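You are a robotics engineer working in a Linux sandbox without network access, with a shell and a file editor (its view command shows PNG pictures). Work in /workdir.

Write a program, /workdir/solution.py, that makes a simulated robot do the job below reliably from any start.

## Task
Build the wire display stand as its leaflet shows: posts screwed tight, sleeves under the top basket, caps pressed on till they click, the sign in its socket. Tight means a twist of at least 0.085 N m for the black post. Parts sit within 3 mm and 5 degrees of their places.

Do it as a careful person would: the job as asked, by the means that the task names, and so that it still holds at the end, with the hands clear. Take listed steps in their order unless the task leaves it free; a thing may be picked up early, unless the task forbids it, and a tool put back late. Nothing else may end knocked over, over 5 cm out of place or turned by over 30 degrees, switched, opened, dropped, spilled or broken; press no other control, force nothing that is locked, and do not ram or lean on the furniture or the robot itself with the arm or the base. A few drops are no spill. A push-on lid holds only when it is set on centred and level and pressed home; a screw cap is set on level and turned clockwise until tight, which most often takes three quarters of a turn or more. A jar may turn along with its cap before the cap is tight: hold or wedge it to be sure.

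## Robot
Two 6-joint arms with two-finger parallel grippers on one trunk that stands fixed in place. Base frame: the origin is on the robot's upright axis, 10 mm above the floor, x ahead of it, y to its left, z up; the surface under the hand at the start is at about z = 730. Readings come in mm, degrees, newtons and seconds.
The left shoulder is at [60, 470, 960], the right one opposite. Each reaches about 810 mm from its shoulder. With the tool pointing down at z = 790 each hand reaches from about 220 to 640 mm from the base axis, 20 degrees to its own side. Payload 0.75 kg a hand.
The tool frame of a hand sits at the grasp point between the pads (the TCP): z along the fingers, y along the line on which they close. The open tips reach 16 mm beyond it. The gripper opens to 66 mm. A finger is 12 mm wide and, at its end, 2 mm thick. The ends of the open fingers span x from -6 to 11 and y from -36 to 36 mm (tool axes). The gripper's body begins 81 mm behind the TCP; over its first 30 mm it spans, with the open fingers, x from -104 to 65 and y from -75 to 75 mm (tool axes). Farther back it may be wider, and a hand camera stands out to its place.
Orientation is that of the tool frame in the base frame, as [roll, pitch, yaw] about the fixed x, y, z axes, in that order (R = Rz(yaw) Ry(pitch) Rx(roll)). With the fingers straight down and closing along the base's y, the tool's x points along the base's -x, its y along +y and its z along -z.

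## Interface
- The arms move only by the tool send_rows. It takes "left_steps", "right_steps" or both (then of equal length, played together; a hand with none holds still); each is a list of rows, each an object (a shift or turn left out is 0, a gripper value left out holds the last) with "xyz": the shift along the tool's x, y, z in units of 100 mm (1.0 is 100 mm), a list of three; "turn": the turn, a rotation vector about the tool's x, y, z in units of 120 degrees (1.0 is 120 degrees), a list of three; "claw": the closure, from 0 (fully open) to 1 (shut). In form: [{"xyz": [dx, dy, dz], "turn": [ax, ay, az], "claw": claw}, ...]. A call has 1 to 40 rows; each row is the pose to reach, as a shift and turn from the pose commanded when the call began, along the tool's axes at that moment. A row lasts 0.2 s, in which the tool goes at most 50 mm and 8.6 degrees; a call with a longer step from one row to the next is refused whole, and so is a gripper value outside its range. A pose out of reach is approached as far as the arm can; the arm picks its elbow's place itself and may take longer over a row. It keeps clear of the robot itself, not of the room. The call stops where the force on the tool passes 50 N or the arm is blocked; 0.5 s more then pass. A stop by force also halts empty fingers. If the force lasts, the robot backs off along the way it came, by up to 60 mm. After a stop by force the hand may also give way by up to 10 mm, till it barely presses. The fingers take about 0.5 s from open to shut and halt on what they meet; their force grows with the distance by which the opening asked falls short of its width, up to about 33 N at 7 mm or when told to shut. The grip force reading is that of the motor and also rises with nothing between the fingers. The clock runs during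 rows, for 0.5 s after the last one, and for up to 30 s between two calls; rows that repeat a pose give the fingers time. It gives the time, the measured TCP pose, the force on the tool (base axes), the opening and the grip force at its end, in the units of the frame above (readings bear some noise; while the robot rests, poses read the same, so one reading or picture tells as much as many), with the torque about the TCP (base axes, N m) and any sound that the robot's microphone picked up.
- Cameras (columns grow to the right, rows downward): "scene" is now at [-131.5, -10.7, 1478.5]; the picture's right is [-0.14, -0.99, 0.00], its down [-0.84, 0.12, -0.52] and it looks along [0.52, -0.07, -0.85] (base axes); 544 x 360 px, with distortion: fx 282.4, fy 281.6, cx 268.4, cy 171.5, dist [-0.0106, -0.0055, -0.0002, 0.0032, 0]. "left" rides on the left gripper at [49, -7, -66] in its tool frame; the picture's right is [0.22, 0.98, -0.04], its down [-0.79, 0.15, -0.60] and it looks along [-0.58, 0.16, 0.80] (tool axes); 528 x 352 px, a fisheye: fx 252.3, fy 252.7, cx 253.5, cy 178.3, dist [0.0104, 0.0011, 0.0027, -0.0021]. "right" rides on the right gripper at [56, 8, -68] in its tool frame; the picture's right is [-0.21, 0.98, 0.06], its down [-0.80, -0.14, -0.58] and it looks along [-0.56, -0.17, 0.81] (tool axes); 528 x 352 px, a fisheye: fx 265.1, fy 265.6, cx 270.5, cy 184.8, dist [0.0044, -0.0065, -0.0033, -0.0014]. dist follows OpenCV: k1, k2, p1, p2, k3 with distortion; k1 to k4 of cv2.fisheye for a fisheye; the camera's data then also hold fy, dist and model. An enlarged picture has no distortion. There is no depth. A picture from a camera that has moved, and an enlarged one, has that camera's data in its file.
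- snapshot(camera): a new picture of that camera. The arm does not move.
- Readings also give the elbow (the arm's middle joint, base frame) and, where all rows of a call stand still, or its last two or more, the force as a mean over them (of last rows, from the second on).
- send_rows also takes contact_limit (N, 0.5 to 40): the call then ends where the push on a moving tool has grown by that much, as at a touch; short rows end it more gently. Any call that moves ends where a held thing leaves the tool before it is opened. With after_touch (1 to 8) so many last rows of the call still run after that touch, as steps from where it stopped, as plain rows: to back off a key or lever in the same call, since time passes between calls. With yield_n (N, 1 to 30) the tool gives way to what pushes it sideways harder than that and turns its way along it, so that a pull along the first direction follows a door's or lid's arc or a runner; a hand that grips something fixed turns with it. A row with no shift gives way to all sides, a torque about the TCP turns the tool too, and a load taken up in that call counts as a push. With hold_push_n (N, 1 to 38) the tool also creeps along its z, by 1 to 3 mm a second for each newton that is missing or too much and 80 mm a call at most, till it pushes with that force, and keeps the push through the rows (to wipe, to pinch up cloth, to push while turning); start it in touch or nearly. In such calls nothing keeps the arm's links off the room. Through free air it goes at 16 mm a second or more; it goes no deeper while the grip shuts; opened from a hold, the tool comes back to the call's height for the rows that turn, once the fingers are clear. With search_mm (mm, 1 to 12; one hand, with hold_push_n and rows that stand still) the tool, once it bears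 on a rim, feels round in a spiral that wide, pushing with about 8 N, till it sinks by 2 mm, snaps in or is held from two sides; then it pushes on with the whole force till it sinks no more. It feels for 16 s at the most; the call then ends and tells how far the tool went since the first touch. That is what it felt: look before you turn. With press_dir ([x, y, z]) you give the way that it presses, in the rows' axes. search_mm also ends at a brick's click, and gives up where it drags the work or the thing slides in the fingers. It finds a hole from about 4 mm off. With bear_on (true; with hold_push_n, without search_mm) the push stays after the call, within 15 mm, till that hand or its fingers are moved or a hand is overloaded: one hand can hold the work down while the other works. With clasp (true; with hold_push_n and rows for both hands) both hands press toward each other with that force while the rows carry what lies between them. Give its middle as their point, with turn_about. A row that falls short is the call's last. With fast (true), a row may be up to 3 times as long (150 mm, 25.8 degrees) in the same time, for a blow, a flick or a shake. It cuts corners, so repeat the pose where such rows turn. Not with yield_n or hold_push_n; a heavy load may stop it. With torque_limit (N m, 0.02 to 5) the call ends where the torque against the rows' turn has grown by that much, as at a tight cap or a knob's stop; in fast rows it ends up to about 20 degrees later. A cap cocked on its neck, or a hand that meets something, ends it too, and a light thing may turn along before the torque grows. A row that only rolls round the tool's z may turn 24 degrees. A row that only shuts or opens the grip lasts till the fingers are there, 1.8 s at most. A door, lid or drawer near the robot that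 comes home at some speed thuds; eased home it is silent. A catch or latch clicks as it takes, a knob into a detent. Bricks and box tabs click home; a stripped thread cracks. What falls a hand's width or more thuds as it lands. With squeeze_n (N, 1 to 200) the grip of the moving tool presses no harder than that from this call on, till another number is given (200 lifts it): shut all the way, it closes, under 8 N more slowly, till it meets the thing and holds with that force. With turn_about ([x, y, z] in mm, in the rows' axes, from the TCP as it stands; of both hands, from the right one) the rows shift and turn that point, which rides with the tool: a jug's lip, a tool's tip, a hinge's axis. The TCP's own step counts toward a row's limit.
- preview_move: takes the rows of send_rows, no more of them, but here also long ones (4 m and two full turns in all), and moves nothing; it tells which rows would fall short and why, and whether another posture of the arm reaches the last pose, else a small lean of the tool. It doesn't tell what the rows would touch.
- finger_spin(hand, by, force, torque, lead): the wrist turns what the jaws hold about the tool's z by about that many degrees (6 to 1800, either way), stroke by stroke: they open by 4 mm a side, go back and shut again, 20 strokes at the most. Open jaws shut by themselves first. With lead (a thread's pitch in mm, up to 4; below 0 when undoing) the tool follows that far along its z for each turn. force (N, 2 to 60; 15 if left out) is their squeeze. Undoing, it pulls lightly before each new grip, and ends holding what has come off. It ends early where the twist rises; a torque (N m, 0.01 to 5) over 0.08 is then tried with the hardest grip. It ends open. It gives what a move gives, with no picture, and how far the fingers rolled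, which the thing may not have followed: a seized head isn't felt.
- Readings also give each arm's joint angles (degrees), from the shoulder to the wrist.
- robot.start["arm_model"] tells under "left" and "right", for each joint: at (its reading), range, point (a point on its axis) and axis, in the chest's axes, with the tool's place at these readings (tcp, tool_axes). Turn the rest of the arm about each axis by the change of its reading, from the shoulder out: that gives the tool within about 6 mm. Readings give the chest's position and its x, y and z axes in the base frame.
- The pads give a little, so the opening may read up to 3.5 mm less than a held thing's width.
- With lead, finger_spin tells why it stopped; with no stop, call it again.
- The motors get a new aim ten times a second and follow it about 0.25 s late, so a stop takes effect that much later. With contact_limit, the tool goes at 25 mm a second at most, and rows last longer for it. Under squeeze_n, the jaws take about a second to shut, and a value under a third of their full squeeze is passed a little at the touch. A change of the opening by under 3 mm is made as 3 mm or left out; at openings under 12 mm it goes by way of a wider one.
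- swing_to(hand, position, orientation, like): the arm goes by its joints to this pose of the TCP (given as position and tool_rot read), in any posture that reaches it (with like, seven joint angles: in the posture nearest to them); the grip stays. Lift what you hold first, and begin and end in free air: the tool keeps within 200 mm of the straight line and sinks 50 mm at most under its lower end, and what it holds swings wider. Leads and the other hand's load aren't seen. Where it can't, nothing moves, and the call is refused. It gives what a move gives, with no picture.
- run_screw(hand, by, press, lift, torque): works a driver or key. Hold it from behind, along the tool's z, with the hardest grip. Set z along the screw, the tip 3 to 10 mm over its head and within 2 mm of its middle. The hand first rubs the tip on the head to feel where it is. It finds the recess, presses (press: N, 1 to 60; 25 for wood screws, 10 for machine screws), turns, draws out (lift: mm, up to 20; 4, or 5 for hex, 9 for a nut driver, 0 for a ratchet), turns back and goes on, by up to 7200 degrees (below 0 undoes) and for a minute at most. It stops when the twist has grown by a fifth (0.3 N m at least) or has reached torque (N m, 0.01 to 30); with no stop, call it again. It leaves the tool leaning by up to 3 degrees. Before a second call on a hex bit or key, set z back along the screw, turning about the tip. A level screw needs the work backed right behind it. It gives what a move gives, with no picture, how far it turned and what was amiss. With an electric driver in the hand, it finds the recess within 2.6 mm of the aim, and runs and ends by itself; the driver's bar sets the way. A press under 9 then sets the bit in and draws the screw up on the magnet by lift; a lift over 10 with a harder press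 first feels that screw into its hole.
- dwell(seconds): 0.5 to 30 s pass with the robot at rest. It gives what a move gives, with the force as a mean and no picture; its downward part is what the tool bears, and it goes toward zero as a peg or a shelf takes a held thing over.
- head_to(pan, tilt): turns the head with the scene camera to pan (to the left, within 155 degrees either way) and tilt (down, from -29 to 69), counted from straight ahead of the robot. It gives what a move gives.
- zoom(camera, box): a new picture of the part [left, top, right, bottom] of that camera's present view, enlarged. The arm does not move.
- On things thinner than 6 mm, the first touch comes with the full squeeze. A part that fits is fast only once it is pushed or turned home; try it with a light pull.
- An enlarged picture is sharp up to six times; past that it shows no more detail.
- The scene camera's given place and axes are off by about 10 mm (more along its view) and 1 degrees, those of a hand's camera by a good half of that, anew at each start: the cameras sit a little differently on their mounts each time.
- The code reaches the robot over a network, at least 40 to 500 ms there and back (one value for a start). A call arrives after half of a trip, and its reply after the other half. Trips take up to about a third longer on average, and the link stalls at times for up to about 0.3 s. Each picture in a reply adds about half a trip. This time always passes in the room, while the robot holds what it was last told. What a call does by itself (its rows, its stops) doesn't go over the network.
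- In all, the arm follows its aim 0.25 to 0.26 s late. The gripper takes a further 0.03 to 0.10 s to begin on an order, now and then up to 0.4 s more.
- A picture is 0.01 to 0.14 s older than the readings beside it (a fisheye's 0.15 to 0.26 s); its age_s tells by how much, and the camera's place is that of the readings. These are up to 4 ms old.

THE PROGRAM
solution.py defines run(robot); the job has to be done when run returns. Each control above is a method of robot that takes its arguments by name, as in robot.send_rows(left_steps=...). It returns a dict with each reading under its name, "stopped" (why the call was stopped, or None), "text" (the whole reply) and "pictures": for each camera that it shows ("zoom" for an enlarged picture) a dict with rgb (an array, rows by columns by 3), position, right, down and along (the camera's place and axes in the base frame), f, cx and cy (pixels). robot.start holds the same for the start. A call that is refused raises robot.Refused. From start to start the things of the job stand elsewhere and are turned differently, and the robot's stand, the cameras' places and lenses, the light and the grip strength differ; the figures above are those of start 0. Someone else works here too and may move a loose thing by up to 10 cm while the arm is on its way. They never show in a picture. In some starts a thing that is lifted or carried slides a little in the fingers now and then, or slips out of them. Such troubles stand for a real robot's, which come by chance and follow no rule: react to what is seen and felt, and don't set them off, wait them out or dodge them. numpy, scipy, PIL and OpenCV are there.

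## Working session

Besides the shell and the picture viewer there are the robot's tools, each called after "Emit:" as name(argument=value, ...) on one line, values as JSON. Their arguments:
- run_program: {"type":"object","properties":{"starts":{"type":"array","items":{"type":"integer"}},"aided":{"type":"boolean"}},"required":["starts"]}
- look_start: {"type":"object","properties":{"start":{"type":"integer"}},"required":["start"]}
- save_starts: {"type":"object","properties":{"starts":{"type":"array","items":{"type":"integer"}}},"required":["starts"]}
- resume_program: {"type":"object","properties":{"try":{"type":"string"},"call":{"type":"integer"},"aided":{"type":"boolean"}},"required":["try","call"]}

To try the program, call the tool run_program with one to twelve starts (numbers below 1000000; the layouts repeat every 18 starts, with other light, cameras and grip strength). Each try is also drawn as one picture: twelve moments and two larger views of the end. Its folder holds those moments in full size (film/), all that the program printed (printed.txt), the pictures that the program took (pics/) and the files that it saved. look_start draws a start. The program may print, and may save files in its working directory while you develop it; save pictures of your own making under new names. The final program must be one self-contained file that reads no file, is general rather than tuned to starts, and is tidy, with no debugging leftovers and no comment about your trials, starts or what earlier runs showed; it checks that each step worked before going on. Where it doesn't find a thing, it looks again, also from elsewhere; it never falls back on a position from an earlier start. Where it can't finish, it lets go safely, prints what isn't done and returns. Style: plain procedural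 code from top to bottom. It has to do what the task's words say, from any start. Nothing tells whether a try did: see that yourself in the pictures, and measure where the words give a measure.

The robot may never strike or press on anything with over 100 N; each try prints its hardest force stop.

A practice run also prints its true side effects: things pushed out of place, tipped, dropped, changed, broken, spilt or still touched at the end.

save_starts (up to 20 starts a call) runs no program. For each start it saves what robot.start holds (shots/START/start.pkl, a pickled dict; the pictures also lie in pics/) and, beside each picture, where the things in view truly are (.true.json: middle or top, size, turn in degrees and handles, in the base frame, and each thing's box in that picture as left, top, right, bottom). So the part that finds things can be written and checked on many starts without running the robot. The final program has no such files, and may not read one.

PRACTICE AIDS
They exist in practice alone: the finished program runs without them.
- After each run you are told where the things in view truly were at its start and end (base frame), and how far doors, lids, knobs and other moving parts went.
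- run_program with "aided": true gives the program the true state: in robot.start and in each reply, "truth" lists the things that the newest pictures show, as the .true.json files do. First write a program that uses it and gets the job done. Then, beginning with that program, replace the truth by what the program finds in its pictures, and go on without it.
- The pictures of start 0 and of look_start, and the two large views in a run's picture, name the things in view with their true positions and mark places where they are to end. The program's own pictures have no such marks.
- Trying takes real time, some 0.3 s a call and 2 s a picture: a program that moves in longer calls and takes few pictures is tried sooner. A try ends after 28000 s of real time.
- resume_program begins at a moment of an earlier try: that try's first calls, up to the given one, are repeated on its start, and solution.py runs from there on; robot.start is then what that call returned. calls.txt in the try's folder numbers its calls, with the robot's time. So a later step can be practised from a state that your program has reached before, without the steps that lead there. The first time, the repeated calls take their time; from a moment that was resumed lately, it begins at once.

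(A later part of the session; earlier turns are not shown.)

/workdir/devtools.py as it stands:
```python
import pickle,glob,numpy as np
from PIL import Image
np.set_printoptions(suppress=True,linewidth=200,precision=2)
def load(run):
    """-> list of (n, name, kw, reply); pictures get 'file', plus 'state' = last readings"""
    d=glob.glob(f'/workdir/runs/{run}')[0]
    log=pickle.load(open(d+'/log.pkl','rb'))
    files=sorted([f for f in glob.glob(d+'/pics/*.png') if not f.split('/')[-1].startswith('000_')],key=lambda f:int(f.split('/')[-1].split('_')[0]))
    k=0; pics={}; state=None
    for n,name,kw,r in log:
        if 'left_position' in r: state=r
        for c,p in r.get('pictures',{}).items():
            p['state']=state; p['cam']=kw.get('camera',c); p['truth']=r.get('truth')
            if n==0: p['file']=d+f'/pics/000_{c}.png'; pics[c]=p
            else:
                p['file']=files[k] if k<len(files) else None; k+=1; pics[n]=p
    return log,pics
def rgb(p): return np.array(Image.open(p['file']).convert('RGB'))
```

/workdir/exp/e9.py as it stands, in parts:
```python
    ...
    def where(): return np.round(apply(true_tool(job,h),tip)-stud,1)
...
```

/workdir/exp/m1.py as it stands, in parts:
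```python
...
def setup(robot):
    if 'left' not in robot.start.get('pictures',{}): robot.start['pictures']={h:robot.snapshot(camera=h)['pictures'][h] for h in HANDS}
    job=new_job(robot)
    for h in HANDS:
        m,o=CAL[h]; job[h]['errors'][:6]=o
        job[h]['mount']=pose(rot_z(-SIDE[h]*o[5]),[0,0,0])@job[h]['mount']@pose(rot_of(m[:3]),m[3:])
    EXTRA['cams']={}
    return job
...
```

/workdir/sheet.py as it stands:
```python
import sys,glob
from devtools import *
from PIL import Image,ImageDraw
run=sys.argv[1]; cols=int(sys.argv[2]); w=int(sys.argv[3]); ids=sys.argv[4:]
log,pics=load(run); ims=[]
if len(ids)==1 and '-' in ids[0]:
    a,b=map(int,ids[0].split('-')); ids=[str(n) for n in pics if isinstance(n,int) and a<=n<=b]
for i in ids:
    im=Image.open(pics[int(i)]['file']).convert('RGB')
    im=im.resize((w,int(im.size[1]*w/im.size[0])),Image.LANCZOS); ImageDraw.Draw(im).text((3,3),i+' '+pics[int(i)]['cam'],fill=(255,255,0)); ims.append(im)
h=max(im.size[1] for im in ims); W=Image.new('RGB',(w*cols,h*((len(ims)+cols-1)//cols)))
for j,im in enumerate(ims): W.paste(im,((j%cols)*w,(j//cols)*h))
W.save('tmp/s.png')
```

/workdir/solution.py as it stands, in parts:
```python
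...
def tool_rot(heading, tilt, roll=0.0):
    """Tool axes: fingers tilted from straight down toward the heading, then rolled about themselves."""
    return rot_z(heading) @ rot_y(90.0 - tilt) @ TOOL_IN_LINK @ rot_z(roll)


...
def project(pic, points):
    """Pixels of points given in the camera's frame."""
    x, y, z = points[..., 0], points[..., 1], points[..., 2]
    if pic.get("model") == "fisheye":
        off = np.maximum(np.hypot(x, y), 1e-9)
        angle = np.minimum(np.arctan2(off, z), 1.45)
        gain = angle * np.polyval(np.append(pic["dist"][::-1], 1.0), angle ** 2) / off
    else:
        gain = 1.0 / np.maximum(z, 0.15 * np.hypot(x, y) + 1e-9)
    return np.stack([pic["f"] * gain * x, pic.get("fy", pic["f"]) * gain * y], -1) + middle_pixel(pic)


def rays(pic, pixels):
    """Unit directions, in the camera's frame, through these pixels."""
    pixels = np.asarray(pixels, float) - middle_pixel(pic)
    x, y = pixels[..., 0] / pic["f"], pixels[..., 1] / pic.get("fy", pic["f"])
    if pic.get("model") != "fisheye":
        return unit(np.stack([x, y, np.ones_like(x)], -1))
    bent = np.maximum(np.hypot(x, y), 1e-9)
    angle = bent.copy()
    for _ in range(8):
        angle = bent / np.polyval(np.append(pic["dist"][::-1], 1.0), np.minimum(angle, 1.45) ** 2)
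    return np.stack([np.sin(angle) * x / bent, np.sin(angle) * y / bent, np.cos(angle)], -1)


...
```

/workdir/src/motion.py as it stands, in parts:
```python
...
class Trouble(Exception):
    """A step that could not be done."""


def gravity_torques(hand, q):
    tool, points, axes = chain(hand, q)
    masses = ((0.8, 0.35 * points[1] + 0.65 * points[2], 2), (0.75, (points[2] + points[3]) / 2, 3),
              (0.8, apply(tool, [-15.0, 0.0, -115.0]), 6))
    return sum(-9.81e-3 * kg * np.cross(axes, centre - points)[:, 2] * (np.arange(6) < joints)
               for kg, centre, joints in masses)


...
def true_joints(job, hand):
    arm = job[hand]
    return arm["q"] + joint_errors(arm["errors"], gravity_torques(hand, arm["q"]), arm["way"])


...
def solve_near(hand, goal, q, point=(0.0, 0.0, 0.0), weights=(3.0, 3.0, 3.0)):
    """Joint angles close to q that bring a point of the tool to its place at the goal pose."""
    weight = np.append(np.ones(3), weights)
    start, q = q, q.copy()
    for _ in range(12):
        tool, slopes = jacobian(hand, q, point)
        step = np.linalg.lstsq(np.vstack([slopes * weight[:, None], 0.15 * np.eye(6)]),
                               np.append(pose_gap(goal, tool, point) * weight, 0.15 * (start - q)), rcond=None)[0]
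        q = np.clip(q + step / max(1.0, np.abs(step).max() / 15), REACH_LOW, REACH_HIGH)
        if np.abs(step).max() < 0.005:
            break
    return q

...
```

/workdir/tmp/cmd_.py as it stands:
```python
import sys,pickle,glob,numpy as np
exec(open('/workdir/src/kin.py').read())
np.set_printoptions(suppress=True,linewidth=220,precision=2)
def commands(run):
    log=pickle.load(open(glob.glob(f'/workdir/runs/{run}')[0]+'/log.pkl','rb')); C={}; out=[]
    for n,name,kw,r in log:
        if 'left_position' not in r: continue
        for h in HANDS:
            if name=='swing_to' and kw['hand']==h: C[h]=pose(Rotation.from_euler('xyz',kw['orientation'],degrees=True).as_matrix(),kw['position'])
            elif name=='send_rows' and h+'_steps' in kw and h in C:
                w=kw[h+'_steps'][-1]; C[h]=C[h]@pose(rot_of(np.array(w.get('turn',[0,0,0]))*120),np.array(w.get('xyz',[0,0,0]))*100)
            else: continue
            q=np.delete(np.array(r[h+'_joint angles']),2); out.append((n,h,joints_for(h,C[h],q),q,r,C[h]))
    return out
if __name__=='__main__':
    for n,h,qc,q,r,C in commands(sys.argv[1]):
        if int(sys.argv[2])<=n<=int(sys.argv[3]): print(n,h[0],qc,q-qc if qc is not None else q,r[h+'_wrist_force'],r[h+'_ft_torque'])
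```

View /workdir/tmp/s.png

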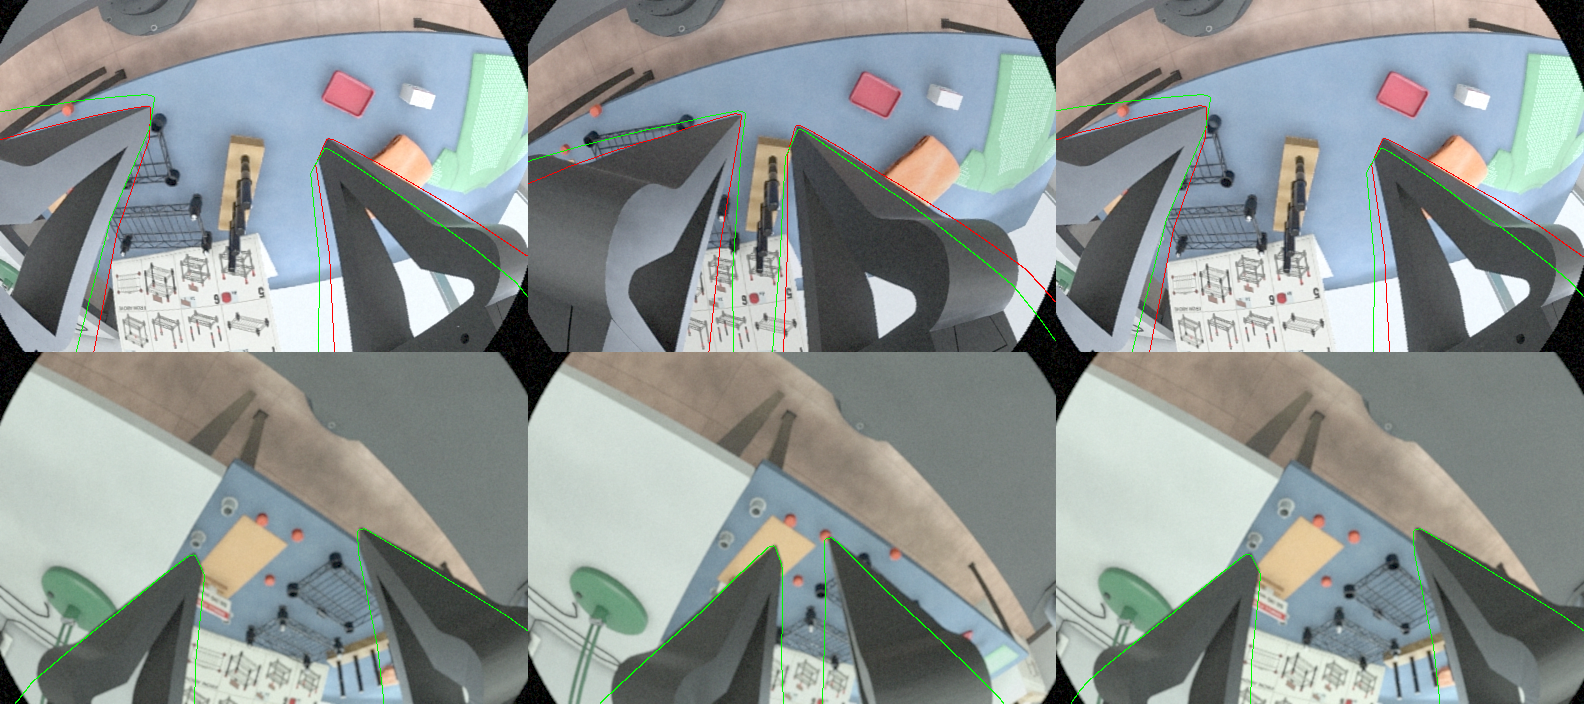

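```bash
cd /workdir && mkdir -p old && cp src/*.py old/ && cat > src/kin.py <<'E'
"""Builds the wire display stand with two arms and their hand cameras.

Lengths are in mm and angles in degrees. A pose is a 4 x 4 matrix; most functions also take stacks of them.
"""
import cv2
import numpy as np
from scipy import ndimage
from scipy.sparse.csgraph import dijkstra
from scipy.spatial.transform import Rotation


class Trouble(Exception):
    """A step that could not be done."""


# ---------------------------------------------------------------- poses

UP = np.array([0.0, 0.0, 1.0])
ORIGIN = np.zeros(3)


def rot_about(axis, deg):
    i, j = (axis + 1) % 3, (axis + 2) % 3
    out = np.zeros(np.shape(deg) + (3, 3))
    out[..., axis, axis] = 1.0
    out[..., i, i] = out[..., j, j] = np.cos(np.radians(deg))
    out[..., j, i] = np.sin(np.radians(deg))
    out[..., i, j] = -out[..., j, i]
    return out


def rot_x(deg):
    return rot_about(0, deg)


def rot_y(deg):
    return rot_about(1, deg)


def rot_z(deg):
    return rot_about(2, deg)


def rot_of(vector):
    return Rotation.from_rotvec(vector, degrees=True).as_matrix()


def vector_of(rot):
    return Rotation.from_matrix(rot).as_rotvec(degrees=True)


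def pose(rot, position=ORIGIN):
    out = np.zeros(np.broadcast_shapes(np.shape(rot)[:-2], np.shape(position)[:-1]) + (4, 4))
    out[..., :3, :3] = rot
    out[..., :3, 3] = position
    out[..., 3, 3] = 1.0
    return out


def shift(position):
    return pose(np.eye(3), position)


def inverse(frame):
    back = np.swapaxes(frame[..., :3, :3], -1, -2)
    return pose(back, -(back @ frame[..., :3, 3:])[..., 0])


def apply(frame, points):
    points = np.asarray(points, float)
    turned = points @ np.swapaxes(frame[..., :3, :3], -1, -2)
    return turned + (frame[..., :3, 3] if points.ndim == 1 or frame.ndim == 2 else frame[..., None, :3, 3])


def length(v):
    return np.linalg.norm(v, axis=-1)


def unit(v):
    return np.asarray(v, float) / np.maximum(length(v), 1e-12)[..., None]


def wrap(deg, period=360.0):
    return (deg + period / 2) % period - period / 2


def angle_of(y, x):
    return np.degrees(np.arctan2(y, x))


def yaw_of(frame):
    return angle_of(frame[..., 1, 0], frame[..., 0, 0])


def tilt_of(frame):
    return angle_of(length(frame[..., :2, 2]), frame[..., 2, 2])


def grid(*axes):
    return np.stack(np.meshgrid(*axes, indexing="ij"), -1).reshape(-1, len(axes)).astype(float)


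def pose_gap(goal, frame, point=ORIGIN):
    """The shift of a point that rides on a frame, and the turn, that lead from the frame to the goal."""
    return np.append(apply(goal, point) - apply(frame, point), vector_of(goal[:3, :3] @ frame[:3, :3].T))


# ---------------------------------------------------------------- the arms' build

HANDS = ("left", "right")
OTHER = {"left": "right", "right": "left"}
SIDE = {"left": -1.0, "right": 1.0}
SHOULDER = {"left": np.array([60.0, 470.0, 960.0]), "right": np.array([60.0, -470.0, 960.0])}
UPPER_ARM = np.array([59.55, 0.0, 300.0])
FOREARM = 300.0
HAND_LENGTH = 199.7
JOINT_LOW = np.array([-168.0, -98.0, 22.0, -165.0, -96.0, -165.0])
JOINT_HIGH = np.array([168.0, 66.0, 170.0, 165.0, 118.0, 165.0])
TOOL_IN_LINK = rot_y(90.0)
FULL_OPENING = 66.0


def chain(hand, q):
    """Tool pose, a point on each joint's axis, and the axes, for joint angles q."""
    s = SIDE[hand]
    waist = rot_z(s * q[..., 0])
    elbow = SHOULDER[hand] + waist @ rot_y(q[..., 1]) @ UPPER_ARM
    fore = waist @ rot_y(q[..., 1] + q[..., 2] - 90.0)
    wrist = elbow + FOREARM * fore[..., 0]
    rolled = fore @ rot_x(s * q[..., 3])
    link = rolled @ rot_y(q[..., 4]) @ rot_x(s * q[..., 5])
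    shoulder = np.broadcast_to(SHOULDER[hand], elbow.shape)
    points = np.stack([shoulder, shoulder, elbow, wrist, wrist, wrist], -2)
    axes = np.stack([s * waist[..., 2], waist[..., 1], waist[..., 1],
                     s * fore[..., 0], rolled[..., 1], s * link[..., 0]], -2)
    return pose(link @ TOOL_IN_LINK, wrist + HAND_LENGTH * link[..., 0]), points, axes


def forward(hand, q):
    return chain(hand, q)[0]


def jacobian(hand, q, point=ORIGIN):
    """Tool pose, and the shift of a point on the tool and its turn for one degree of each joint."""
    tool, points, axes = chain(hand, q)
    return tool, np.vstack([np.radians(np.cross(axes, apply(tool, point) - points)).T, axes.T])


def joints_for(hand, tool):
    """Joint angles for a tool pose, with the forearm rolled least; NaN where it is out of reach."""
    s = SIDE[hand]
    wrist = tool[..., :3, 3] - HAND_LENGTH * tool[..., :3, 2] - SHOULDER[hand]
    upper, span, crook = length(UPPER_ARM), length(wrist), angle_of(UPPER_ARM[0], UPPER_ARM[2])
    raised = np.arccos(np.clip((upper ** 2 + span ** 2 - FOREARM ** 2) / (2 * upper * span), -1, 1))
    bent = np.arccos(np.clip((span ** 2 - upper ** 2 - FOREARM ** 2) / (2 * upper * FOREARM), -1, 1))
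    yaw = angle_of(wrist[..., 1], wrist[..., 0])
    q1 = angle_of(length(wrist[..., :2]), wrist[..., 2]) - np.degrees(raised) - crook
    q2 = np.degrees(bent) + crook
    link = rot_y(90.0 - q1 - q2) @ rot_z(-yaw) @ tool[..., :3, :3] @ TOOL_IN_LINK.T
    q3 = wrap(angle_of(link[..., 1, 0], -link[..., 2, 0]), 180.0)
    link = rot_x(-q3) @ link
    q4 = angle_of(-link[..., 2, 0], link[..., 0, 0])
    q5 = angle_of(-link[..., 1, 2], link[..., 1, 1])
    q = np.stack([s * yaw, q1, q2, s * q3, q4, s * q5], -1)
    return np.where(np.all((q >= JOINT_LOW) & (q <= JOINT_HIGH), -1, keepdims=True), q, np.nan)


def solve_near(hand, goal, q, point=ORIGIN):
    """Joint angles close to q that bring a point of the tool to its place at the goal pose."""
    weight = np.array([1, 1, 1, 3, 3, 3.0])
    start = q
    for _ in range(12):
        tool, slopes = jacobian(hand, q, point)
        step = np.linalg.lstsq(np.vstack([slopes * weight[:, None], 0.15 * np.eye(6)]),
                               np.append(pose_gap(goal, tool, point) * weight, 0.15 * (start - q)), rcond=None)[0]
        q = np.clip(q + step / max(1.0, np.abs(step).max() / 15), JOINT_LOW - 2, JOINT_HIGH + 2)
        if np.abs(step).max() < 0.005:
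            break
    return q


def tool_rot(heading, tilt, roll=0.0):
    """Tool axes: fingers tilted from straight down toward the heading, then rolled about themselves."""
    return rot_z(heading) @ rot_y(180.0 - tilt) @ rot_z(roll)


def bearing(hand, point):
    return angle_of(point[..., 1] - SHOULDER[hand][1], point[..., 0] - SHOULDER[hand][0])
E
cat > src/space.py <<'E'


# ---------------------------------------------------------------- keeping clear of things

# Balls (x, y, z, radius) that cover one finger, from its pad outward, and the rest of the hand.
FINGER_BALLS = np.array([[0, 1, 13, 3], [5, 1, 13, 3], [-1, 2.5, 6, 4], [6, 2.5, 6, 4], [-3, 4, -2, 5], [8, 4, -2, 5],
                         [-5, 6, -12, 6.5], [9, 6, -12, 6.5], [-8, 10, -25, 9], [10, 10, -25, 9],
                         [-11, 16, -42, 13], [12, 16, -42, 13], [-13, 20, -62, 18], [13, 20, -62, 18]])
HAND_BALLS = np.array([[0, y, -89, 25] for y in (-58, -36, 36, 58)]
                      + [[x, y, -95, 25] for x in (-16, 16) for y in (-14, 14)]
                      + [[-88, -8, -115, 34], [-88, 8, -115, 34], [-50, 0, -135, 25], [42, 0, -110, 16],
                         [0, 0, -125, 40], [0, 0, -160, 38], [0, 0, -200, 40]], float)


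def prism(centre, yaw, half, rounding, bottom, top):
    """An upright obstacle whose ground plan is a rectangle, widened all round by the rounding."""
    return [centre[0], centre[1], np.cos(np.radians(yaw)), np.sin(np.radians(yaw)), *half, rounding, bottom, top]


def ball_gaps(balls, prisms):
    """Distance of each ball from the nearest prism."""
    x, y, z, radius = np.moveaxis(balls, -1, 0).astype(np.float32)
    gap = np.full(x.shape, 1000.0, np.float32)
    for cx, cy, c, s, half_x, half_y, rounding, bottom, top in np.float32(prisms):
        along = np.maximum(np.abs(c * (x - cx) + s * (y - cy)) - half_x, 0)
        across = np.maximum(np.abs(c * (y - cy) - s * (x - cx)) - half_y, 0)
        beside = np.maximum(np.sqrt(along ** 2 + across ** 2) - rounding, 0)
        beyond = np.maximum(np.maximum(bottom - z, z - top), 0)
        gap = np.minimum(gap, np.sqrt(beside ** 2 + beyond ** 2))
    return gap - radius


def placed_balls(frame, balls):
    centres = apply(frame, balls[:, :3])
    return np.concatenate([centres, np.broadcast_to(balls[:, 3:], centres.shape[:-1] + (1,))], -1)


def hand_balls(job, hand, opening=None):
    """Balls that cover a hand, in the tool's frame: as it is now with its load, or empty at a given opening."""
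    arm = job[hand]
    finger = FINGER_BALLS + [0, (arm["width"] if opening is None else opening) / 2, 0, 0]
    camera = np.append(apply(arm["mount"], [0, 0, -9.0]), 17.0)
    balls = [finger, finger * [1, -1, 1, 1], HAND_BALLS, [camera, (camera + [42, 0, -110, 11]) / 2]]
    if opening is None and arm["load"]:
        balls.append(placed_balls(arm["load"]["held"], thing_balls(job, arm["load"]["kind"])))
    return np.vstack(balls)


def arm_balls(hand, q, balls):
    tool, points, _ = chain(hand, q)
    share = np.linspace(0.15, 1.0, 7)[:, None]
    fore = points[..., 3:4, :] * (1 - share) + points[..., 2:3, :] * share
    return np.concatenate([placed_balls(tool, balls), np.insert(fore, 3, 38.0, axis=-1)], -2)


def clearance(job, hand, q, balls, prisms):
    """Least distance of an arm at joint angles q from the prisms."""
    return ball_gaps(arm_balls(hand, q, balls), prisms).min(-1)


def gap_to_other_arm(job, hand, q, balls):
    mine = arm_balls(hand, q, balls).astype(np.float32)
    gap = np.full(mine.shape[:-1], 1000.0)
    for ball in arm_balls(OTHER[hand], true_joints(job, OTHER[hand]), hand_balls(job, OTHER[hand])):
        gap = np.minimum(gap, length(mine[..., :3] - ball[:3]) - ball[3])
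    return (gap - mine[..., 3]).min(-1) - 10.0


def free_room(job, hand, q, balls, prisms):
    return np.minimum(clearance(job, hand, q, balls, prisms), gap_to_other_arm(job, hand, q, balls))


def route(job, hand, goal):
    """Joint angles to pass, one after the other, on a clear way to the goal."""
    start, balls, prisms = true_joints(job, hand), hand_balls(job, hand), obstacles(job)
    travel = np.array([9.0, 9.0, 7.0, 3.0, 4.5, 2.5])
    ends = np.array([start, goal])
    at_ends = free_room(job, hand, ends, balls, prisms)
    chance = np.random.default_rng(0)

    def is_clear(first, last, margin):
        qs = np.linspace(first, last, 3 + int(length((last - first) * travel) / 12))
        heights = forward(hand, qs)[:, 2, 3]
        needed = np.min(at_ends - 1.0 + length((qs[:, None] - ends) * travel) / 12, axis=1)
        return (heights.min() > min(heights[0], heights[-1]) - 30
                and np.all(free_room(job, hand, qs, balls, prisms) >= np.minimum(needed, margin)))

    for count, margin in ((0, 20.0), (150, 20.0), (500, 12.0), (1200, 6.0)):
        spread = np.array([12, 12, 15, 25, 25, 30]) * chance.uniform(0.2, 2.0, (count, 1))
        nodes = start + (goal - start) * np.clip(chance.uniform(-0.3, 1.3, (count, 1)), 0, 1)
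        nodes += spread * (chance.normal(size=(count, 6)) - [0, 1, 0.3, 0, 0, 0])
        nodes = np.clip(nodes, JOINT_LOW, JOINT_HIGH)
        nodes = np.vstack([ends, nodes[(free_room(job, hand, nodes, balls, prisms) > margin + 8)
                                       & (np.abs(nodes[:, 4]) > 10)]])
        cost = length((nodes[:, None] - nodes) * travel) + 120.0
        passed = set()
        for _ in range(count + 1):
            before = dijkstra(cost, indices=1, return_predecessors=True)[1]
            if before[0] < 0:
                break
            path = [0]
            while path[-1] != 1:
                a, b = path[-1], before[path[-1]]
                if (a, b) not in passed and not is_clear(nodes[a], nodes[b], margin):
                    cost[a, b] = cost[b, a] = 0.0
                    break
                passed.add((a, b))
                path.append(b)
            else:
                return nodes[path[1:]]
    raise Trouble("the %s arm finds no clear way" % hand)
E
python - <<'E'
exec(open('/workdir/src/kin.py').read())
import importlib.util
o={}; exec(open('/workdir/old/kin.py').read(),o)
r=np.random.default_rng(0); q=r.uniform([-60,-20,30,-85,-80,-150],[60,60,150,85,100,150],(500,6))
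for h in HANDS:
    print(np.abs(joints_for(h,forward(h,q))-q).max(), np.abs(forward(h,q[3])-o['forward'](h,q[3])).max(), np.abs(tool_rot(20,30,40)-o['tool_rot'](20,30,40)).max(), np.abs(chain(h,q[3])[2]-o['chain'](h,q[3])[2]).max())
E
```

```text
2.7711166694643907e-12 5.551115123125783e-17 1.6653345369377348e-16 0.0
2.7853275241795927e-12 5.551115123125783e-17 1.6653345369377348e-16 0.0
```

```bash
cd /workdir && sed -i 's#/workdir/src/kin.py#/workdir/old/kin.py#' tmp/cmd_.py && cat > tmp/k.py <<'E'
import sys; sys.path.insert(0,'/workdir/tmp')
from cmd_ import *
exec(open('/workdir/old/motion.py').read())
for run in ('007_start0','007_start1','007_start3','007_start6'):
  for hh in HANDS:
    rows=[]; last=None
    for n,h,qc,q,r,C in commands(run):
        if h!=hh: continue
        if last is not None and qc is not None and np.abs(q-qc).max()<5 and abs(q[4])>15: rows.append((q-last,q-qc,gravity_torques(h,q)))
        last=q
    A=np.array(rows); s=''
    for j in range(6):
        m=abs(A[:,0,j])>1; X=np.c_[A[m,2,j],-np.sign(A[m,0,j])]; y=A[m,1,j]
        c=np.linalg.lstsq(X,y,rcond=1e-3)[0]; s+=' | %.2f %.2f (%.2f)'%(c[0],c[1],np.std(y-X@c))
    print(run[-1],hh[0],s, 'g',abs(A[:,2]).mean(0)[1:5])
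E
python tmp/k.py
```

```text
0 l  | 0.00 0.09 (0.07) | 0.14 0.80 (0.15) | 0.13 0.58 (0.21) | 1.15 0.10 (0.14) | 0.48 0.29 (0.21) | 1.01 0.13 (0.20) g [5.68 3.54 0.06 0.17]
0 r  | 0.00 0.15 (0.09) | 0.15 0.86 (0.15) | 0.15 0.39 (0.28) | 0.48 0.23 (0.21) | 0.26 0.19 (0.26) | 2.12 0.32 (0.23) g [6.69 3.57 0.07 0.26]
1 l  | 0.00 0.14 (0.10) | 0.15 0.79 (0.12) | 0.13 0.45 (0.17) | 1.05 0.15 (0.17) | 0.32 0.28 (0.21) | 0.12 0.32 (0.19) g [5.72 3.56 0.07 0.18]
1 r  | 0.00 0.07 (0.14) | 0.14 0.87 (0.11) | 0.15 0.51 (0.19) | 0.65 0.10 (0.25) | 0.35 0.22 (0.23) | 2.25 0.19 (0.28) g [6.78 3.59 0.06 0.27]
3 l  | 0.00 0.14 (0.09) | 0.14 0.71 (0.18) | 0.13 0.52 (0.26) | 0.70 0.15 (0.19) | 0.32 0.25 (0.22) | 1.43 0.26 (0.20) g [5.31 3.53 0.07 0.16]
3 r  | 0.00 0.09 (0.08) | 0.15 0.87 (0.14) | 0.12 0.50 (0.18) | 0.56 0.13 (0.22) | 0.55 0.21 (0.22) | 3.90 0.30 (0.26) g [6.37 3.56 0.06 0.27]
6 l  | 0.00 0.11 (0.07) | 0.15 0.78 (0.14) | 0.12 0.45 (0.15) | 0.48 0.12 (0.33) | 0.57 0.26 (0.15) | -0.79 0.28 (0.36) g [5.67 3.54 0.07 0.16]
6 r  | 0.00 0.11 (0.11) | 0.15 0.80 (0.13) | 0.13 0.46 (0.18) | 1.16 0.05 (0.32) | 0.35 0.24 (0.17) | -4.88 0.27 (0.29) g [6.42 3.58 0.06 0.26]
```

```bash
cd /workdir && cat > src/motion.py <<'E'


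# ---------------------------------------------------------------- reading and moving the arms

def gravity_torques(hand, q):
    tool, points, axes = chain(hand, q)
    masses = ((0.8, 0.35 * points[1] + 0.65 * points[2], 2), (0.75, (points[2] + points[3]) / 2, 3),
              (0.8, apply(tool, [-15.0, 0.0, -115.0]), 6))
    return sum(-9.81e-3 * kg * np.cross(axes, centre - points)[:, 2] * (np.arange(6) < joints)
               for kg, centre, joints in masses)


def note_readings(job, reply):
    """Keep both arms' readings; the pose reading sharpens the coarser joint readings."""
    for hand in HANDS:
        arm = job[hand]
        read = pose(Rotation.from_euler("xyz", reply[hand + "_tool_rot"], degrees=True).as_matrix(),
                    reply[hand + "_position"])
        q = np.delete(np.array(reply[hand + "_joint angles"], float), 2)
        tool, slopes = jacobian(hand, q)
        weight = np.array([1, 1, 1, 2, 2, 2.0])
        q += np.linalg.lstsq(np.vstack([slopes * weight[:, None], 2 * np.eye(6)]),
                             np.append(pose_gap(read, tool) * weight, np.zeros(6)), rcond=None)[0]
        arm["way"] = np.clip(arm["way"] + (q - arm.get("q", q)) / 0.25, -1, 1)
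        arm.update(q=q, read=read, width=reply[hand + "_width"], gravity=gravity_torques(hand, q),
                   force=np.array(reply[hand + "_wrist_force"]), torque=np.array(reply[hand + "_ft_torque"]))
    return reply


def joint_errors(errors, gravity, way):
    """By how much the joints truly differ from their readings: offset, give under load, and play."""
    return errors[:6] + errors[6:12] * gravity + errors[12:18] * way


def true_joints(job, hand):
    arm = job[hand]
    return arm["q"] + joint_errors(arm["errors"], arm["gravity"], arm["way"])


def true_tool(job, hand):
    return forward(hand, true_joints(job, hand))


def command_for(job, hand, q, way):
    """The command that leaves the soft joints truly at q when they arrive going this way (0: staying)."""
    arm, gravity = job[hand], gravity_torques(hand, q)
    sag = np.array([0, 0.146, 0.13, 0.75, 0.42, 0]) * gravity + arm["sag"]
    friction = np.array([0.11, 0.33 + 0.08 * abs(gravity[1]), 0.45, 0.12, 0.22, 0.22]) + arm["friction"]
    return q - joint_errors(arm["errors"], gravity, np.where(way, way, arm["way"])) - sag + way * friction


def swing_to_command(job, hand, command):
    goal = forward(hand, command)
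    reply = note_readings(job, job["robot"].swing_to(
        hand=hand, position=goal[:3, 3].tolist(), like=np.insert(command, 2, 0.0).tolist(),
        orientation=Rotation.from_matrix(goal[:3, :3]).as_euler("xyz", degrees=True).tolist()))
    job[hand]["aim"] = command_for(job, hand, true_joints(job, hand), np.zeros(6)) if reply["stopped"] else command
    return reply


def play(job, hand, commands, opening=None, **options):
    """Send joint commands as rows. Tells whether all of them were played."""
    arm = job[hand]
    filled, last = [], arm["aim"]
    for q in commands:
        gap = pose_gap(forward(hand, q), forward(hand, last))
        turn_limit = 23.0 if np.array_equal(q[:5], arm["aim"][:5]) and np.array_equal(q[:5], last[:5]) else 7.5
        count = int(max(1, np.ceil(length(gap[:3]) / 42), np.ceil(length(gap[3:]) / turn_limit),
                        np.ceil(np.abs(q - last).max() / 23)))
        filled += list(np.linspace(last, q, count + 1)[1:])
        last = q
    for first in range(0, len(filled), 40):
        batch = np.array(filled[first:first + 40])
        rows = [{"xyz": (step[:3, 3] / 100).tolist(), "turn": (vector_of(step[:3, :3]) / 120).tolist()}
                for step in inverse(forward(hand, arm["aim"])) @ forward(hand, batch)]
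        if opening is not None:
            rows[0]["claw"] = float(np.clip(1 - opening / FULL_OPENING, 0, 1))
        reply = note_readings(job, job["robot"].send_rows(**{hand + "_steps": rows}, **options))
        arm.update(aim=batch[-1], told=reply["text"])
        if reply["stopped"]:
            note(job, "stop", reply["stopped"])  #dev
            arm["aim"] = command_for(job, hand, true_joints(job, hand), np.zeros(6))
            return False
    return True


def follow(job, hand, path, learn=True, **options):
    """Lead the true joints along a path, allowing for sag and friction, and learn from where they end."""
    arm = job[hand]
    last, commands = true_joints(job, hand), []
    for q in path:
        way = np.sign(q - last) * (np.abs(q - last) > 0.02)
        commands.append(command_for(job, hand, q, way))
        last = q
    done = play(job, hand, commands, **options)
    if done and learn:
        miss = np.clip(true_joints(job, hand) - last, -0.8, 0.8) * [1, 1, 1, abs(last[4]) > 25, 1, 0]
        arm["sag"] = np.clip(arm["sag"] + 0.35 * miss, -1.5, 1.5)
        arm["friction"] = np.clip(arm["friction"] - 0.15 * miss * way, -0.1, 0.3)
    return done


def straight_joints(hand, q, goal, step, point=ORIGIN):
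    """Joint angles along the straight way from q to the goal pose."""
    first = forward(hand, q)
    gap = pose_gap(goal, first)
    path = [q]
    for share in np.linspace(0, 1, int(max(length(gap[:3]) / step, length(gap[3:]) / 4.0)) + 2)[1:]:
        between = pose(rot_of(gap[3:] * share) @ first[:3, :3], first[:3, 3] + gap[:3] * share)
        path.append(solve_near(hand, between, path[-1], point))
    return path[1:]


def glide(job, hand, goal, step=10.0, point=ORIGIN, **options):
    """Move the true tool along a straight line, step mm a row."""
    return follow(job, hand, straight_joints(hand, true_joints(job, hand), goal, step, point), **options)


def nudge(job, hand, wanted, point=ORIGIN, learn=True):
    """Shift a point of the tool a little, by as few joints as will do it, since each joint that moves adds its error."""
    q = true_joints(job, hand)
    slopes = jacobian(hand, q, point)[1][:3]
    weight = np.array([1.0, 1.0, 0.3])
    choices = []
    for used in grid(*[(0, 1)] * 3, (0,), (0, 1), (0,)):
        step = np.linalg.lstsq(np.vstack([slopes * used * weight[:, None], 0.4 * np.eye(6)]),
                               np.append(wanted * weight, np.zeros(6)), rcond=None)[0]
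        cost = length((slopes @ step - wanted) * weight) ** 2 + used @ [0.12, 0.1, 0.2, 0, 0.2, 0] + 0.4 * step @ step
        choices.append((cost, step))
    return follow(job, hand, [q + min(choices, key=lambda choice: choice[0])[1]], learn)


def settle(job, hand, goal, point=ORIGIN, within=0.8, height=1.5, tries=5):
    """Creep till a point of the tool stands where the goal pose puts it. Returns what is still missing."""
    for attempt in range(tries + 1):
        gap = pose_gap(goal, true_tool(job, hand), point)
        aligned = length(gap[3:]) < 1.2 or attempt > 1
        if attempt == tries or (length(gap[:2]) < within and abs(gap[2]) < height and aligned):
            return gap[:3]
        if aligned and length(gap[:3]) < 6:
            nudge(job, hand, gap[:3], point)
        else:
            glide(job, hand, goal, 6.0, point)


def swing(job, hand, q, halvings=3):
    """Go by the joints to the true angles q."""
    start = true_joints(job, hand)
    job[hand]["sag"] *= 0.5
    try:
        reply = swing_to_command(job, hand, command_for(job, hand, q, np.sign(np.round(q - start))))
    except job["robot"].Refused as refusal:
        if not halvings:
            raise Trouble("the %s arm cannot swing: %s" % (hand, refusal))
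        swing(job, hand, (start + q) / 2, halvings - 1)
        swing(job, hand, q, halvings - 1)
        return
    if reply["stopped"]:
        raise Trouble("the %s arm was stopped on its way: %s" % (hand, reply["stopped"]))


def travel(job, hand, goal):
    """Bring an arm to true joint angles by a clear way; slowly, if it carries the basket."""
    load = job[hand]["load"]
    for q in route(job, hand, goal):
        if load and load["kind"] == "basket":
            start = true_joints(job, hand)
            if not follow(job, hand, np.linspace(start, q, 3 + int(np.abs((q - start) / [2, 2, 2, 5, 4, 6]).max()))[1:]):
                raise Trouble("the %s arm was stopped on its way" % hand)
        swing(job, hand, q)


def set_grip(job, hand, opening, squeeze=200):
    play(job, hand, [job[hand]["aim"]], opening, squeeze_n=squeeze)
    return job[hand]["width"]
E
cat > src/vis.py <<'E'


# ---------------------------------------------------------------- pictures

# Cross sections of a finger: z, least and most x, inner and outer y from the pad.
FINGER_SECTIONS = np.array([[16.5, -3.5, 8.5, 0, 2.5], [-5, -10, 14, 0, 11], [-55, -26, 27, 4, 31], [-75, -28, 29, 4, 37]])


def middle_pixel(pic):
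    return np.array([pic["cx"], pic["cy"]]) - (0.75 if pic.get("model") == "fisheye" else 0.5)


def project(pic, points):
    """Pixels of points given in the camera's frame."""
    x, y, z = points[..., 0], points[..., 1], points[..., 2]
    if pic.get("model") == "fisheye":
        off = np.maximum(np.hypot(x, y), 1e-9)
        angle = np.minimum(np.arctan2(off, z), 1.45)
        gain = angle * np.polyval(np.append(pic["dist"][::-1], 1.0), angle ** 2) / off
    else:
        gain = 1.0 / np.maximum(z, 0.15 * np.hypot(x, y) + 1e-9)
    return np.stack([pic["f"] * gain * x, pic.get("fy", pic["f"]) * gain * y], -1) + middle_pixel(pic)


def rays(pic, pixels):
    """Unit directions, in the camera's frame, through these pixels."""
    pixels = np.asarray(pixels, float) - middle_pixel(pic)
    x, y = pixels[..., 0] / pic["f"], pixels[..., 1] / pic.get("fy", pic["f"])
    if pic.get("model") != "fisheye":
        return unit(np.stack([x, y, np.ones_like(x)], -1))
    angle = bent = np.maximum(np.hypot(x, y), 1e-9)
    for _ in range(6):
        angle = bent / np.polyval(np.append(pic["dist"][::-1], 1.0), np.minimum(angle, 1.45) ** 2)
    return np.stack([np.sin(angle) * x / bent, np.sin(angle) * y / bent, np.cos(angle)], -1)


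def pixels_of(pic, points):
    return project(pic, apply(inverse(pic["pose"]), points))


def points_at_height(pic, pixels, height):
    ways = rays(pic, pixels) @ pic["pose"][:3, :3].T
    return pic["pose"][:3, 3] + ways * (height - pic["pose"][2, 3]) / np.minimum(ways[..., 2:], -1e-3)


def sample(image, pixels, outside=None):
    """The image's values at these pixels; beyond its border, the given value or else the nearest one."""
    flat = np.asarray(pixels, np.float32).reshape(-1, 2)
    padded = np.zeros((-(-max(len(flat), 1) // 1000) * 1000, 2), np.float32)
    padded[:len(flat)] = flat
    out = cv2.remap(image, padded.reshape(-1, 1000, 2), None, cv2.INTER_LINEAR, borderValue=outside or 0,
                    borderMode=cv2.BORDER_REPLICATE if outside is None else cv2.BORDER_CONSTANT)
    return out.reshape((-1,) + image.shape[2:])[:len(flat)].reshape(np.shape(pixels)[:-1] + image.shape[2:])


def disc(radius):
    return cv2.getStructuringElement(cv2.MORPH_ELLIPSE, (2 * int(radius) + 1,) * 2)


def hidden_pixels(pic, mount):
    """Mask of the hand's own fingers and of the fisheye's dark corners."""
    mask = np.zeros(pic["rgb"].shape[:2], np.uint8)
    if pic.get("model") == "fisheye":
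        mask = cv2.circle(mask + 255, (int(pic["cx"]), int(pic["cy"])), 262, 0, -1)
    for side in (1, -1):
        for first, last in zip(FINGER_SECTIONS, FINGER_SECTIONS[1:]):
            points = [[x, side * (pic["width"] / 2 + y), z] for z, least, most, *ys in np.linspace(first, last, 6)
                      for x in np.linspace(least, most, 4) for y in ys]
            pixels = np.round(project(pic, apply(inverse(mount), points))).astype(np.int32)
            cv2.fillConvexPoly(mask, cv2.convexHull(pixels), 255)
    return cv2.dilate(mask, disc(1 + pic["f"] / 150))


def locate_camera(job, pic):
    arm = job[pic["hand"]]
    pic["tool"] = forward(pic["hand"], pic["q"] + joint_errors(arm["errors"], pic["gravity"], pic["way"]))
    pic["pose"] = pic["tool"] @ arm["mount"]
    pic["hidden"] = hidden_pixels(pic, arm["mount"])
    return pic


def take_picture(job, hand, points=None, least=45):
    """A picture from a hand's camera: the whole view, or enlarged round the given points."""
    arm = job[hand]
    if points is None:
        pic = job["robot"].snapshot(camera=hand)["pictures"][hand]
    else:
        size = np.array(arm["lens"]["rgb"].shape[1::-1])
        pixels = project(arm["lens"], apply(inverse(true_tool(job, hand) @ arm["mount"]), np.reshape(points, (-1, 3))))
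        pixels = np.clip(pixels, 0, size)
        half = np.clip(np.ptp(pixels, axis=0).max() / 2 + 12, least, 140)
        middle = np.clip((pixels.min(0) + pixels.max(0)) / 2, half + np.array([30, 0]), size - half - [30, 0])
        pic = job["robot"].zoom(camera=hand, box=[int(v) for v in (*(middle - half), *(middle + half))])["pictures"]["zoom"]
    pic["n"] = job["robot"].n  #dev
    return locate_camera(job, dict(pic, hand=hand, **{key: arm[key] for key in ("q", "way", "gravity", "width")}))


def tints(pic):
    """The picture's colours as shares of the blue table's, which takes out exposure and colour cast."""
    if "tints" not in pic:
        colours = cv2.GaussianBlur(pic["rgb"].astype(np.float32), (0, 0), 0.6) + 2
        some = colours[::4, ::4][pic["hidden"][::4, ::4] == 0]
        blue = some[(some[:, 2] > 1.17 * some[:, 0]) & (some[:, 2] > 0.95 * some[:, 1]) & (some[:, 2] > 70)]
        if len(blue) < 0.03 * len(some):
            blue = np.percentile(some, 85, axis=0, keepdims=True) * [0.45, 0.6, 0.8]
        pic["tints"] = colours / np.percentile(blue, 60, axis=0).astype(np.float32)
    return pic["tints"]


# ---------------------------------------------------------------- fitting shapes made of round rods to pictures

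def moved(frame, rods):
    return np.hstack([apply(frame, rods[:, :3]), apply(frame, rods[:, 3:6]), rods[:, 6:]])


def circle_axes(rods):
    axis = unit(rods[:, 3:6] - rods[:, :3])
    across = unit(np.cross(axis, rods[:, :3] + [1e-4, 2e-4, 0.0]))
    return axis, across, np.cross(axis, across)


def silhouette(pic, rods, fine=1):
    """Mask of the pixels that rods, given in the camera's frame, cover."""
    mask = np.zeros(np.array(pic["rgb"].shape[:2]) * fine, np.uint8)
    _, across, toward = circle_axes(rods)
    turn = np.linspace(0, 2 * np.pi, 28, endpoint=False)[:, None]
    for one, ring in zip(rods, across[:, None] * np.cos(turn) + toward[:, None] * np.sin(turn)):
        t = np.linspace(0, 1, 2 + int(length(one[3:6] - one[:3]) / 30))[:, None, None]
        points = one[:3] + t * (one[3:6] - one[:3]) + ring * (one[6] + t * (one[7] - one[6]))
        pixels = np.round(((project(pic, points) + 0.5) * fine - 0.5) * 8).astype(np.int32)
        for k in np.nonzero(np.minimum(points[:-1, 0, 2], points[1:, 0, 2]) > 5)[0]:
            cv2.fillConvexPoly(mask, cv2.convexHull(pixels[k:k + 2].reshape(-1, 2)), 255, shift=3)
    return mask


def outline(pic, rods):
    """Points, tangents and outward normals along the contours of rods, as the camera sees them."""
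    axis, across, toward = circle_axes(rods)
    span = length(rods[:, 3:6] - rods[:, :3])
    spacing = 2.5 * length(rods[:, :3] + rods[:, 3:6]) / pic["f"]
    slope = (rods[:, 7] - rods[:, 6]) / span
    level = -np.sum(rods[:, :3] * axis, axis=1)
    lean = (rods[:, 6] + slope * level) / np.maximum(-np.sum(rods[:, :3] * toward, axis=1), 1e-6)
    pieces = []
    counts = np.clip(np.round(span / spacing), 0, 70).astype(int)
    i = np.repeat(np.arange(len(rods)), counts)
    t = np.concatenate([(np.arange(n) + 0.5) / max(n, 1) for n in counts])[:, None]
    s = np.clip(lean[i], -1, 1)[:, None]
    for side in (1.0, -1.0):
        out = side * across[i] * np.sqrt(1 - s ** 2) + toward[i] * s
        points = rods[i, :3] + t * span[i, None] * axis[i] + out * (rods[i, 6:7] + t * (rods[i, 7:8] - rods[i, 6:7]))
        pieces.append((points, unit(axis[i] + out * slope[i, None]), out, np.abs(lean[i]) < 1))
    counts = np.where(rods[:, 6] > 3.0, np.clip(2 * np.pi * rods[:, 6] / spacing, 16, 120), 0).astype(int)
    i = np.repeat(np.arange(len(rods)), counts)
    turn = np.concatenate([2 * np.pi * (np.arange(n) + 0.5) / max(n, 1) for n in counts])[:, None]
    out = across[i] * np.cos(turn) + toward[i] * np.sin(turn)
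    for end, sign in ((0, -1.0), (1, 1.0)):
        points = rods[i, 3 * end:3 * end + 3] + out * rods[i, 6 + end, None]
        face_seen, wall_seen = sign * (level[i] - end * span[i]) > 0, np.sin(turn[:, 0]) > lean[i]
        pieces.append((points, np.cross(axis[i], out), out + sign * axis[i], face_seen != wall_seen))
    points, tangents, outward, real = (np.concatenate(piece) for piece in zip(*pieces))
    normals = unit(np.cross(points, tangents))
    normals *= np.sign(np.sum(normals * outward, axis=1))[:, None]
    return points[real], tangents[real], normals[real]


def contour_pixels(pic, points, tangents, normals):
    """Pixels of contour points, the outward direction there, and the pixels to a millimetre."""
    pixels = project(pic, points)
    along = unit(project(pic, points + 0.1 * tangents) - pixels)
    out = np.stack([-along[:, 1], along[:, 0]], -1)
    gain = np.sum(out * (project(pic, points + 0.1 * normals) - pixels), axis=1) * 10
    return pixels, out * np.sign(gain)[:, None], np.abs(gain)


def visible_outline(pic, rods, hidden):
    """The contour points that stand free of the rods themselves and of the hidden pixels."""
    points, tangents, normals = outline(pic, rods)
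    pixels, out, _ = contour_pixels(pic, points, tangents, normals)
    keep = (points[:, 2] > 15) & np.all((pixels > 4) & (pixels < np.array(hidden.shape[::-1]) - 5), axis=1)
    own = silhouette(pic, rods, 2)
    for gap in (1.5, 3.0):
        keep &= sample(own, (pixels + gap * out + 0.5) * 2 - 0.5) < 100
    keep &= (sample(hidden, pixels + 2 * out) < 100) & (sample(hidden, pixels - out) < 100)
    return points[keep], tangents[keep], normals[keep]


def find_edges(pic, image, points, tangents, normals, reach, contrast=0.03):
    """For each contour point, the plane through the camera and the nearest edge, and that edge's strength.

    In an image with one channel an edge is a rise outward; with more channels it is any change.
    """
    pixels, out, gain = contour_pixels(pic, points, tangents, normals)
    steps = np.arange(-np.ceil(reach) - 1.5, np.ceil(reach) + 1.6, 0.5)
    profile = sample(image, pixels[:, None] + steps[:, None] * out[:, None])
    rise = (profile[:, 4:] + profile[:, 3:-1] - profile[:, 1:-3] - profile[:, :-4]) / 3
    rise = length(rise) if rise.ndim == 3 else rise
    before, here, after = rise[:, :-2], rise[:, 1:-1], rise[:, 2:]
    peak = (here >= before) & (here > after) & (here > contrast)
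    best = np.argmax(peak * np.sqrt(np.abs(here)) * np.exp(-0.5 * (steps[3:-3] / (0.8 * reach)) ** 2), axis=1)
    row = np.arange(len(points))
    a, b, c = before[row, best], here[row, best], after[row, best]
    offset = steps[3:-3][best] + 0.25 * np.clip((a - c) / np.minimum(a - 2 * b + c, -1e-9), -1, 1)
    planes = unit(np.cross(rays(pic, pixels + offset[:, None] * out), tangents))
    planes *= (np.sign(np.sum(planes * normals, axis=1)) * gain)[:, None]
    return planes, peak[row, best] * np.clip(b / (3 * contrast), 0, 1)


def fit_shape(pic, image, rods, frame, doubt, reaches, hidden=None, start=None):
    """Move a shape from its expected pose (frame, in the camera's) till its contours lie on the image's edges.

    doubt is the covariance of that pose: turns, then shifts, in the shape's own axes. Returns the pose
    found, what the picture alone tells of it (an inverse covariance), and how many points found their edge.
    """
    expected, frame = frame, frame if start is None else start
    trust = np.linalg.inv(doubt)
    blur = max(0.5, pic["f"] / length(frame[:3, 3]) * 0.12)
    for turn, reach in enumerate(reaches):
        if turn in (0, len(reaches) - 2):
            points, tangents, normals = visible_outline(pic, moved(frame, rods), pic["hidden"] if hidden is None else hidden)
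            if len(points) < 10:
                return {"pose": expected, "told": np.zeros((6, 6)), "share": 0.0, "count": 0}
            local = apply(inverse(frame), points), tangents @ frame[:3, :3], normals @ frame[:3, :3]
        planes, found = find_edges(pic, image, apply(frame, local[0]), local[1] @ frame[:3, :3].T,
                                   local[2] @ frame[:3, :3].T, max(reach, 3 * blur))
        swell = 0.0
        for spread in np.maximum(reach * np.array([0.7, 0.4, 0.25]), blur):
            error = np.sum(planes * apply(frame, local[0]), axis=1) + swell
            weight = found / (1 + (error / spread) ** 2) ** 2 / (1 + 4 * spread ** 2)
            turned = planes @ frame[:3, :3]
            slopes = np.hstack([np.radians(np.cross(local[0], turned)), turned, np.ones((len(error), 1))])
            told, pull = slopes.T @ (slopes * weight[:, None]), slopes.T @ (weight * error)
            told[6, 6] += 2.0 / blur ** 2
            change = inverse(expected) @ frame
            pull += np.append(trust @ np.append(vector_of(change[:3, :3]), change[:3, 3]), 2.0 / blur ** 2 * swell)
            step = -np.linalg.solve(told + np.pad(trust, (0, 1)), pull)
            frame = frame @ pose(rot_of(step[:3]), step[3:6])
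            swell += step[6]
    good = found * (np.abs(np.sum(planes * apply(frame, local[0]), axis=1) + swell) < 1.6 * blur)
    pic.setdefault("dbg", []).append((project(pic, apply(frame, local[0])), good > 0, swell))  #dev
    return {"pose": frame, "told": told[:6, :6] - np.outer(told[:6, 6], told[6, :6]) / told[6, 6],
            "share": good.mean(), "count": good.sum()}


def doubt_of(degrees, millimetres):
    return np.diag(np.append(np.broadcast_to(degrees, 3), np.broadcast_to(millimetres, 3)) ** 2.0)
E
python sheet.py '005_*' 6 260 1-200
```

```text
(no output)
```

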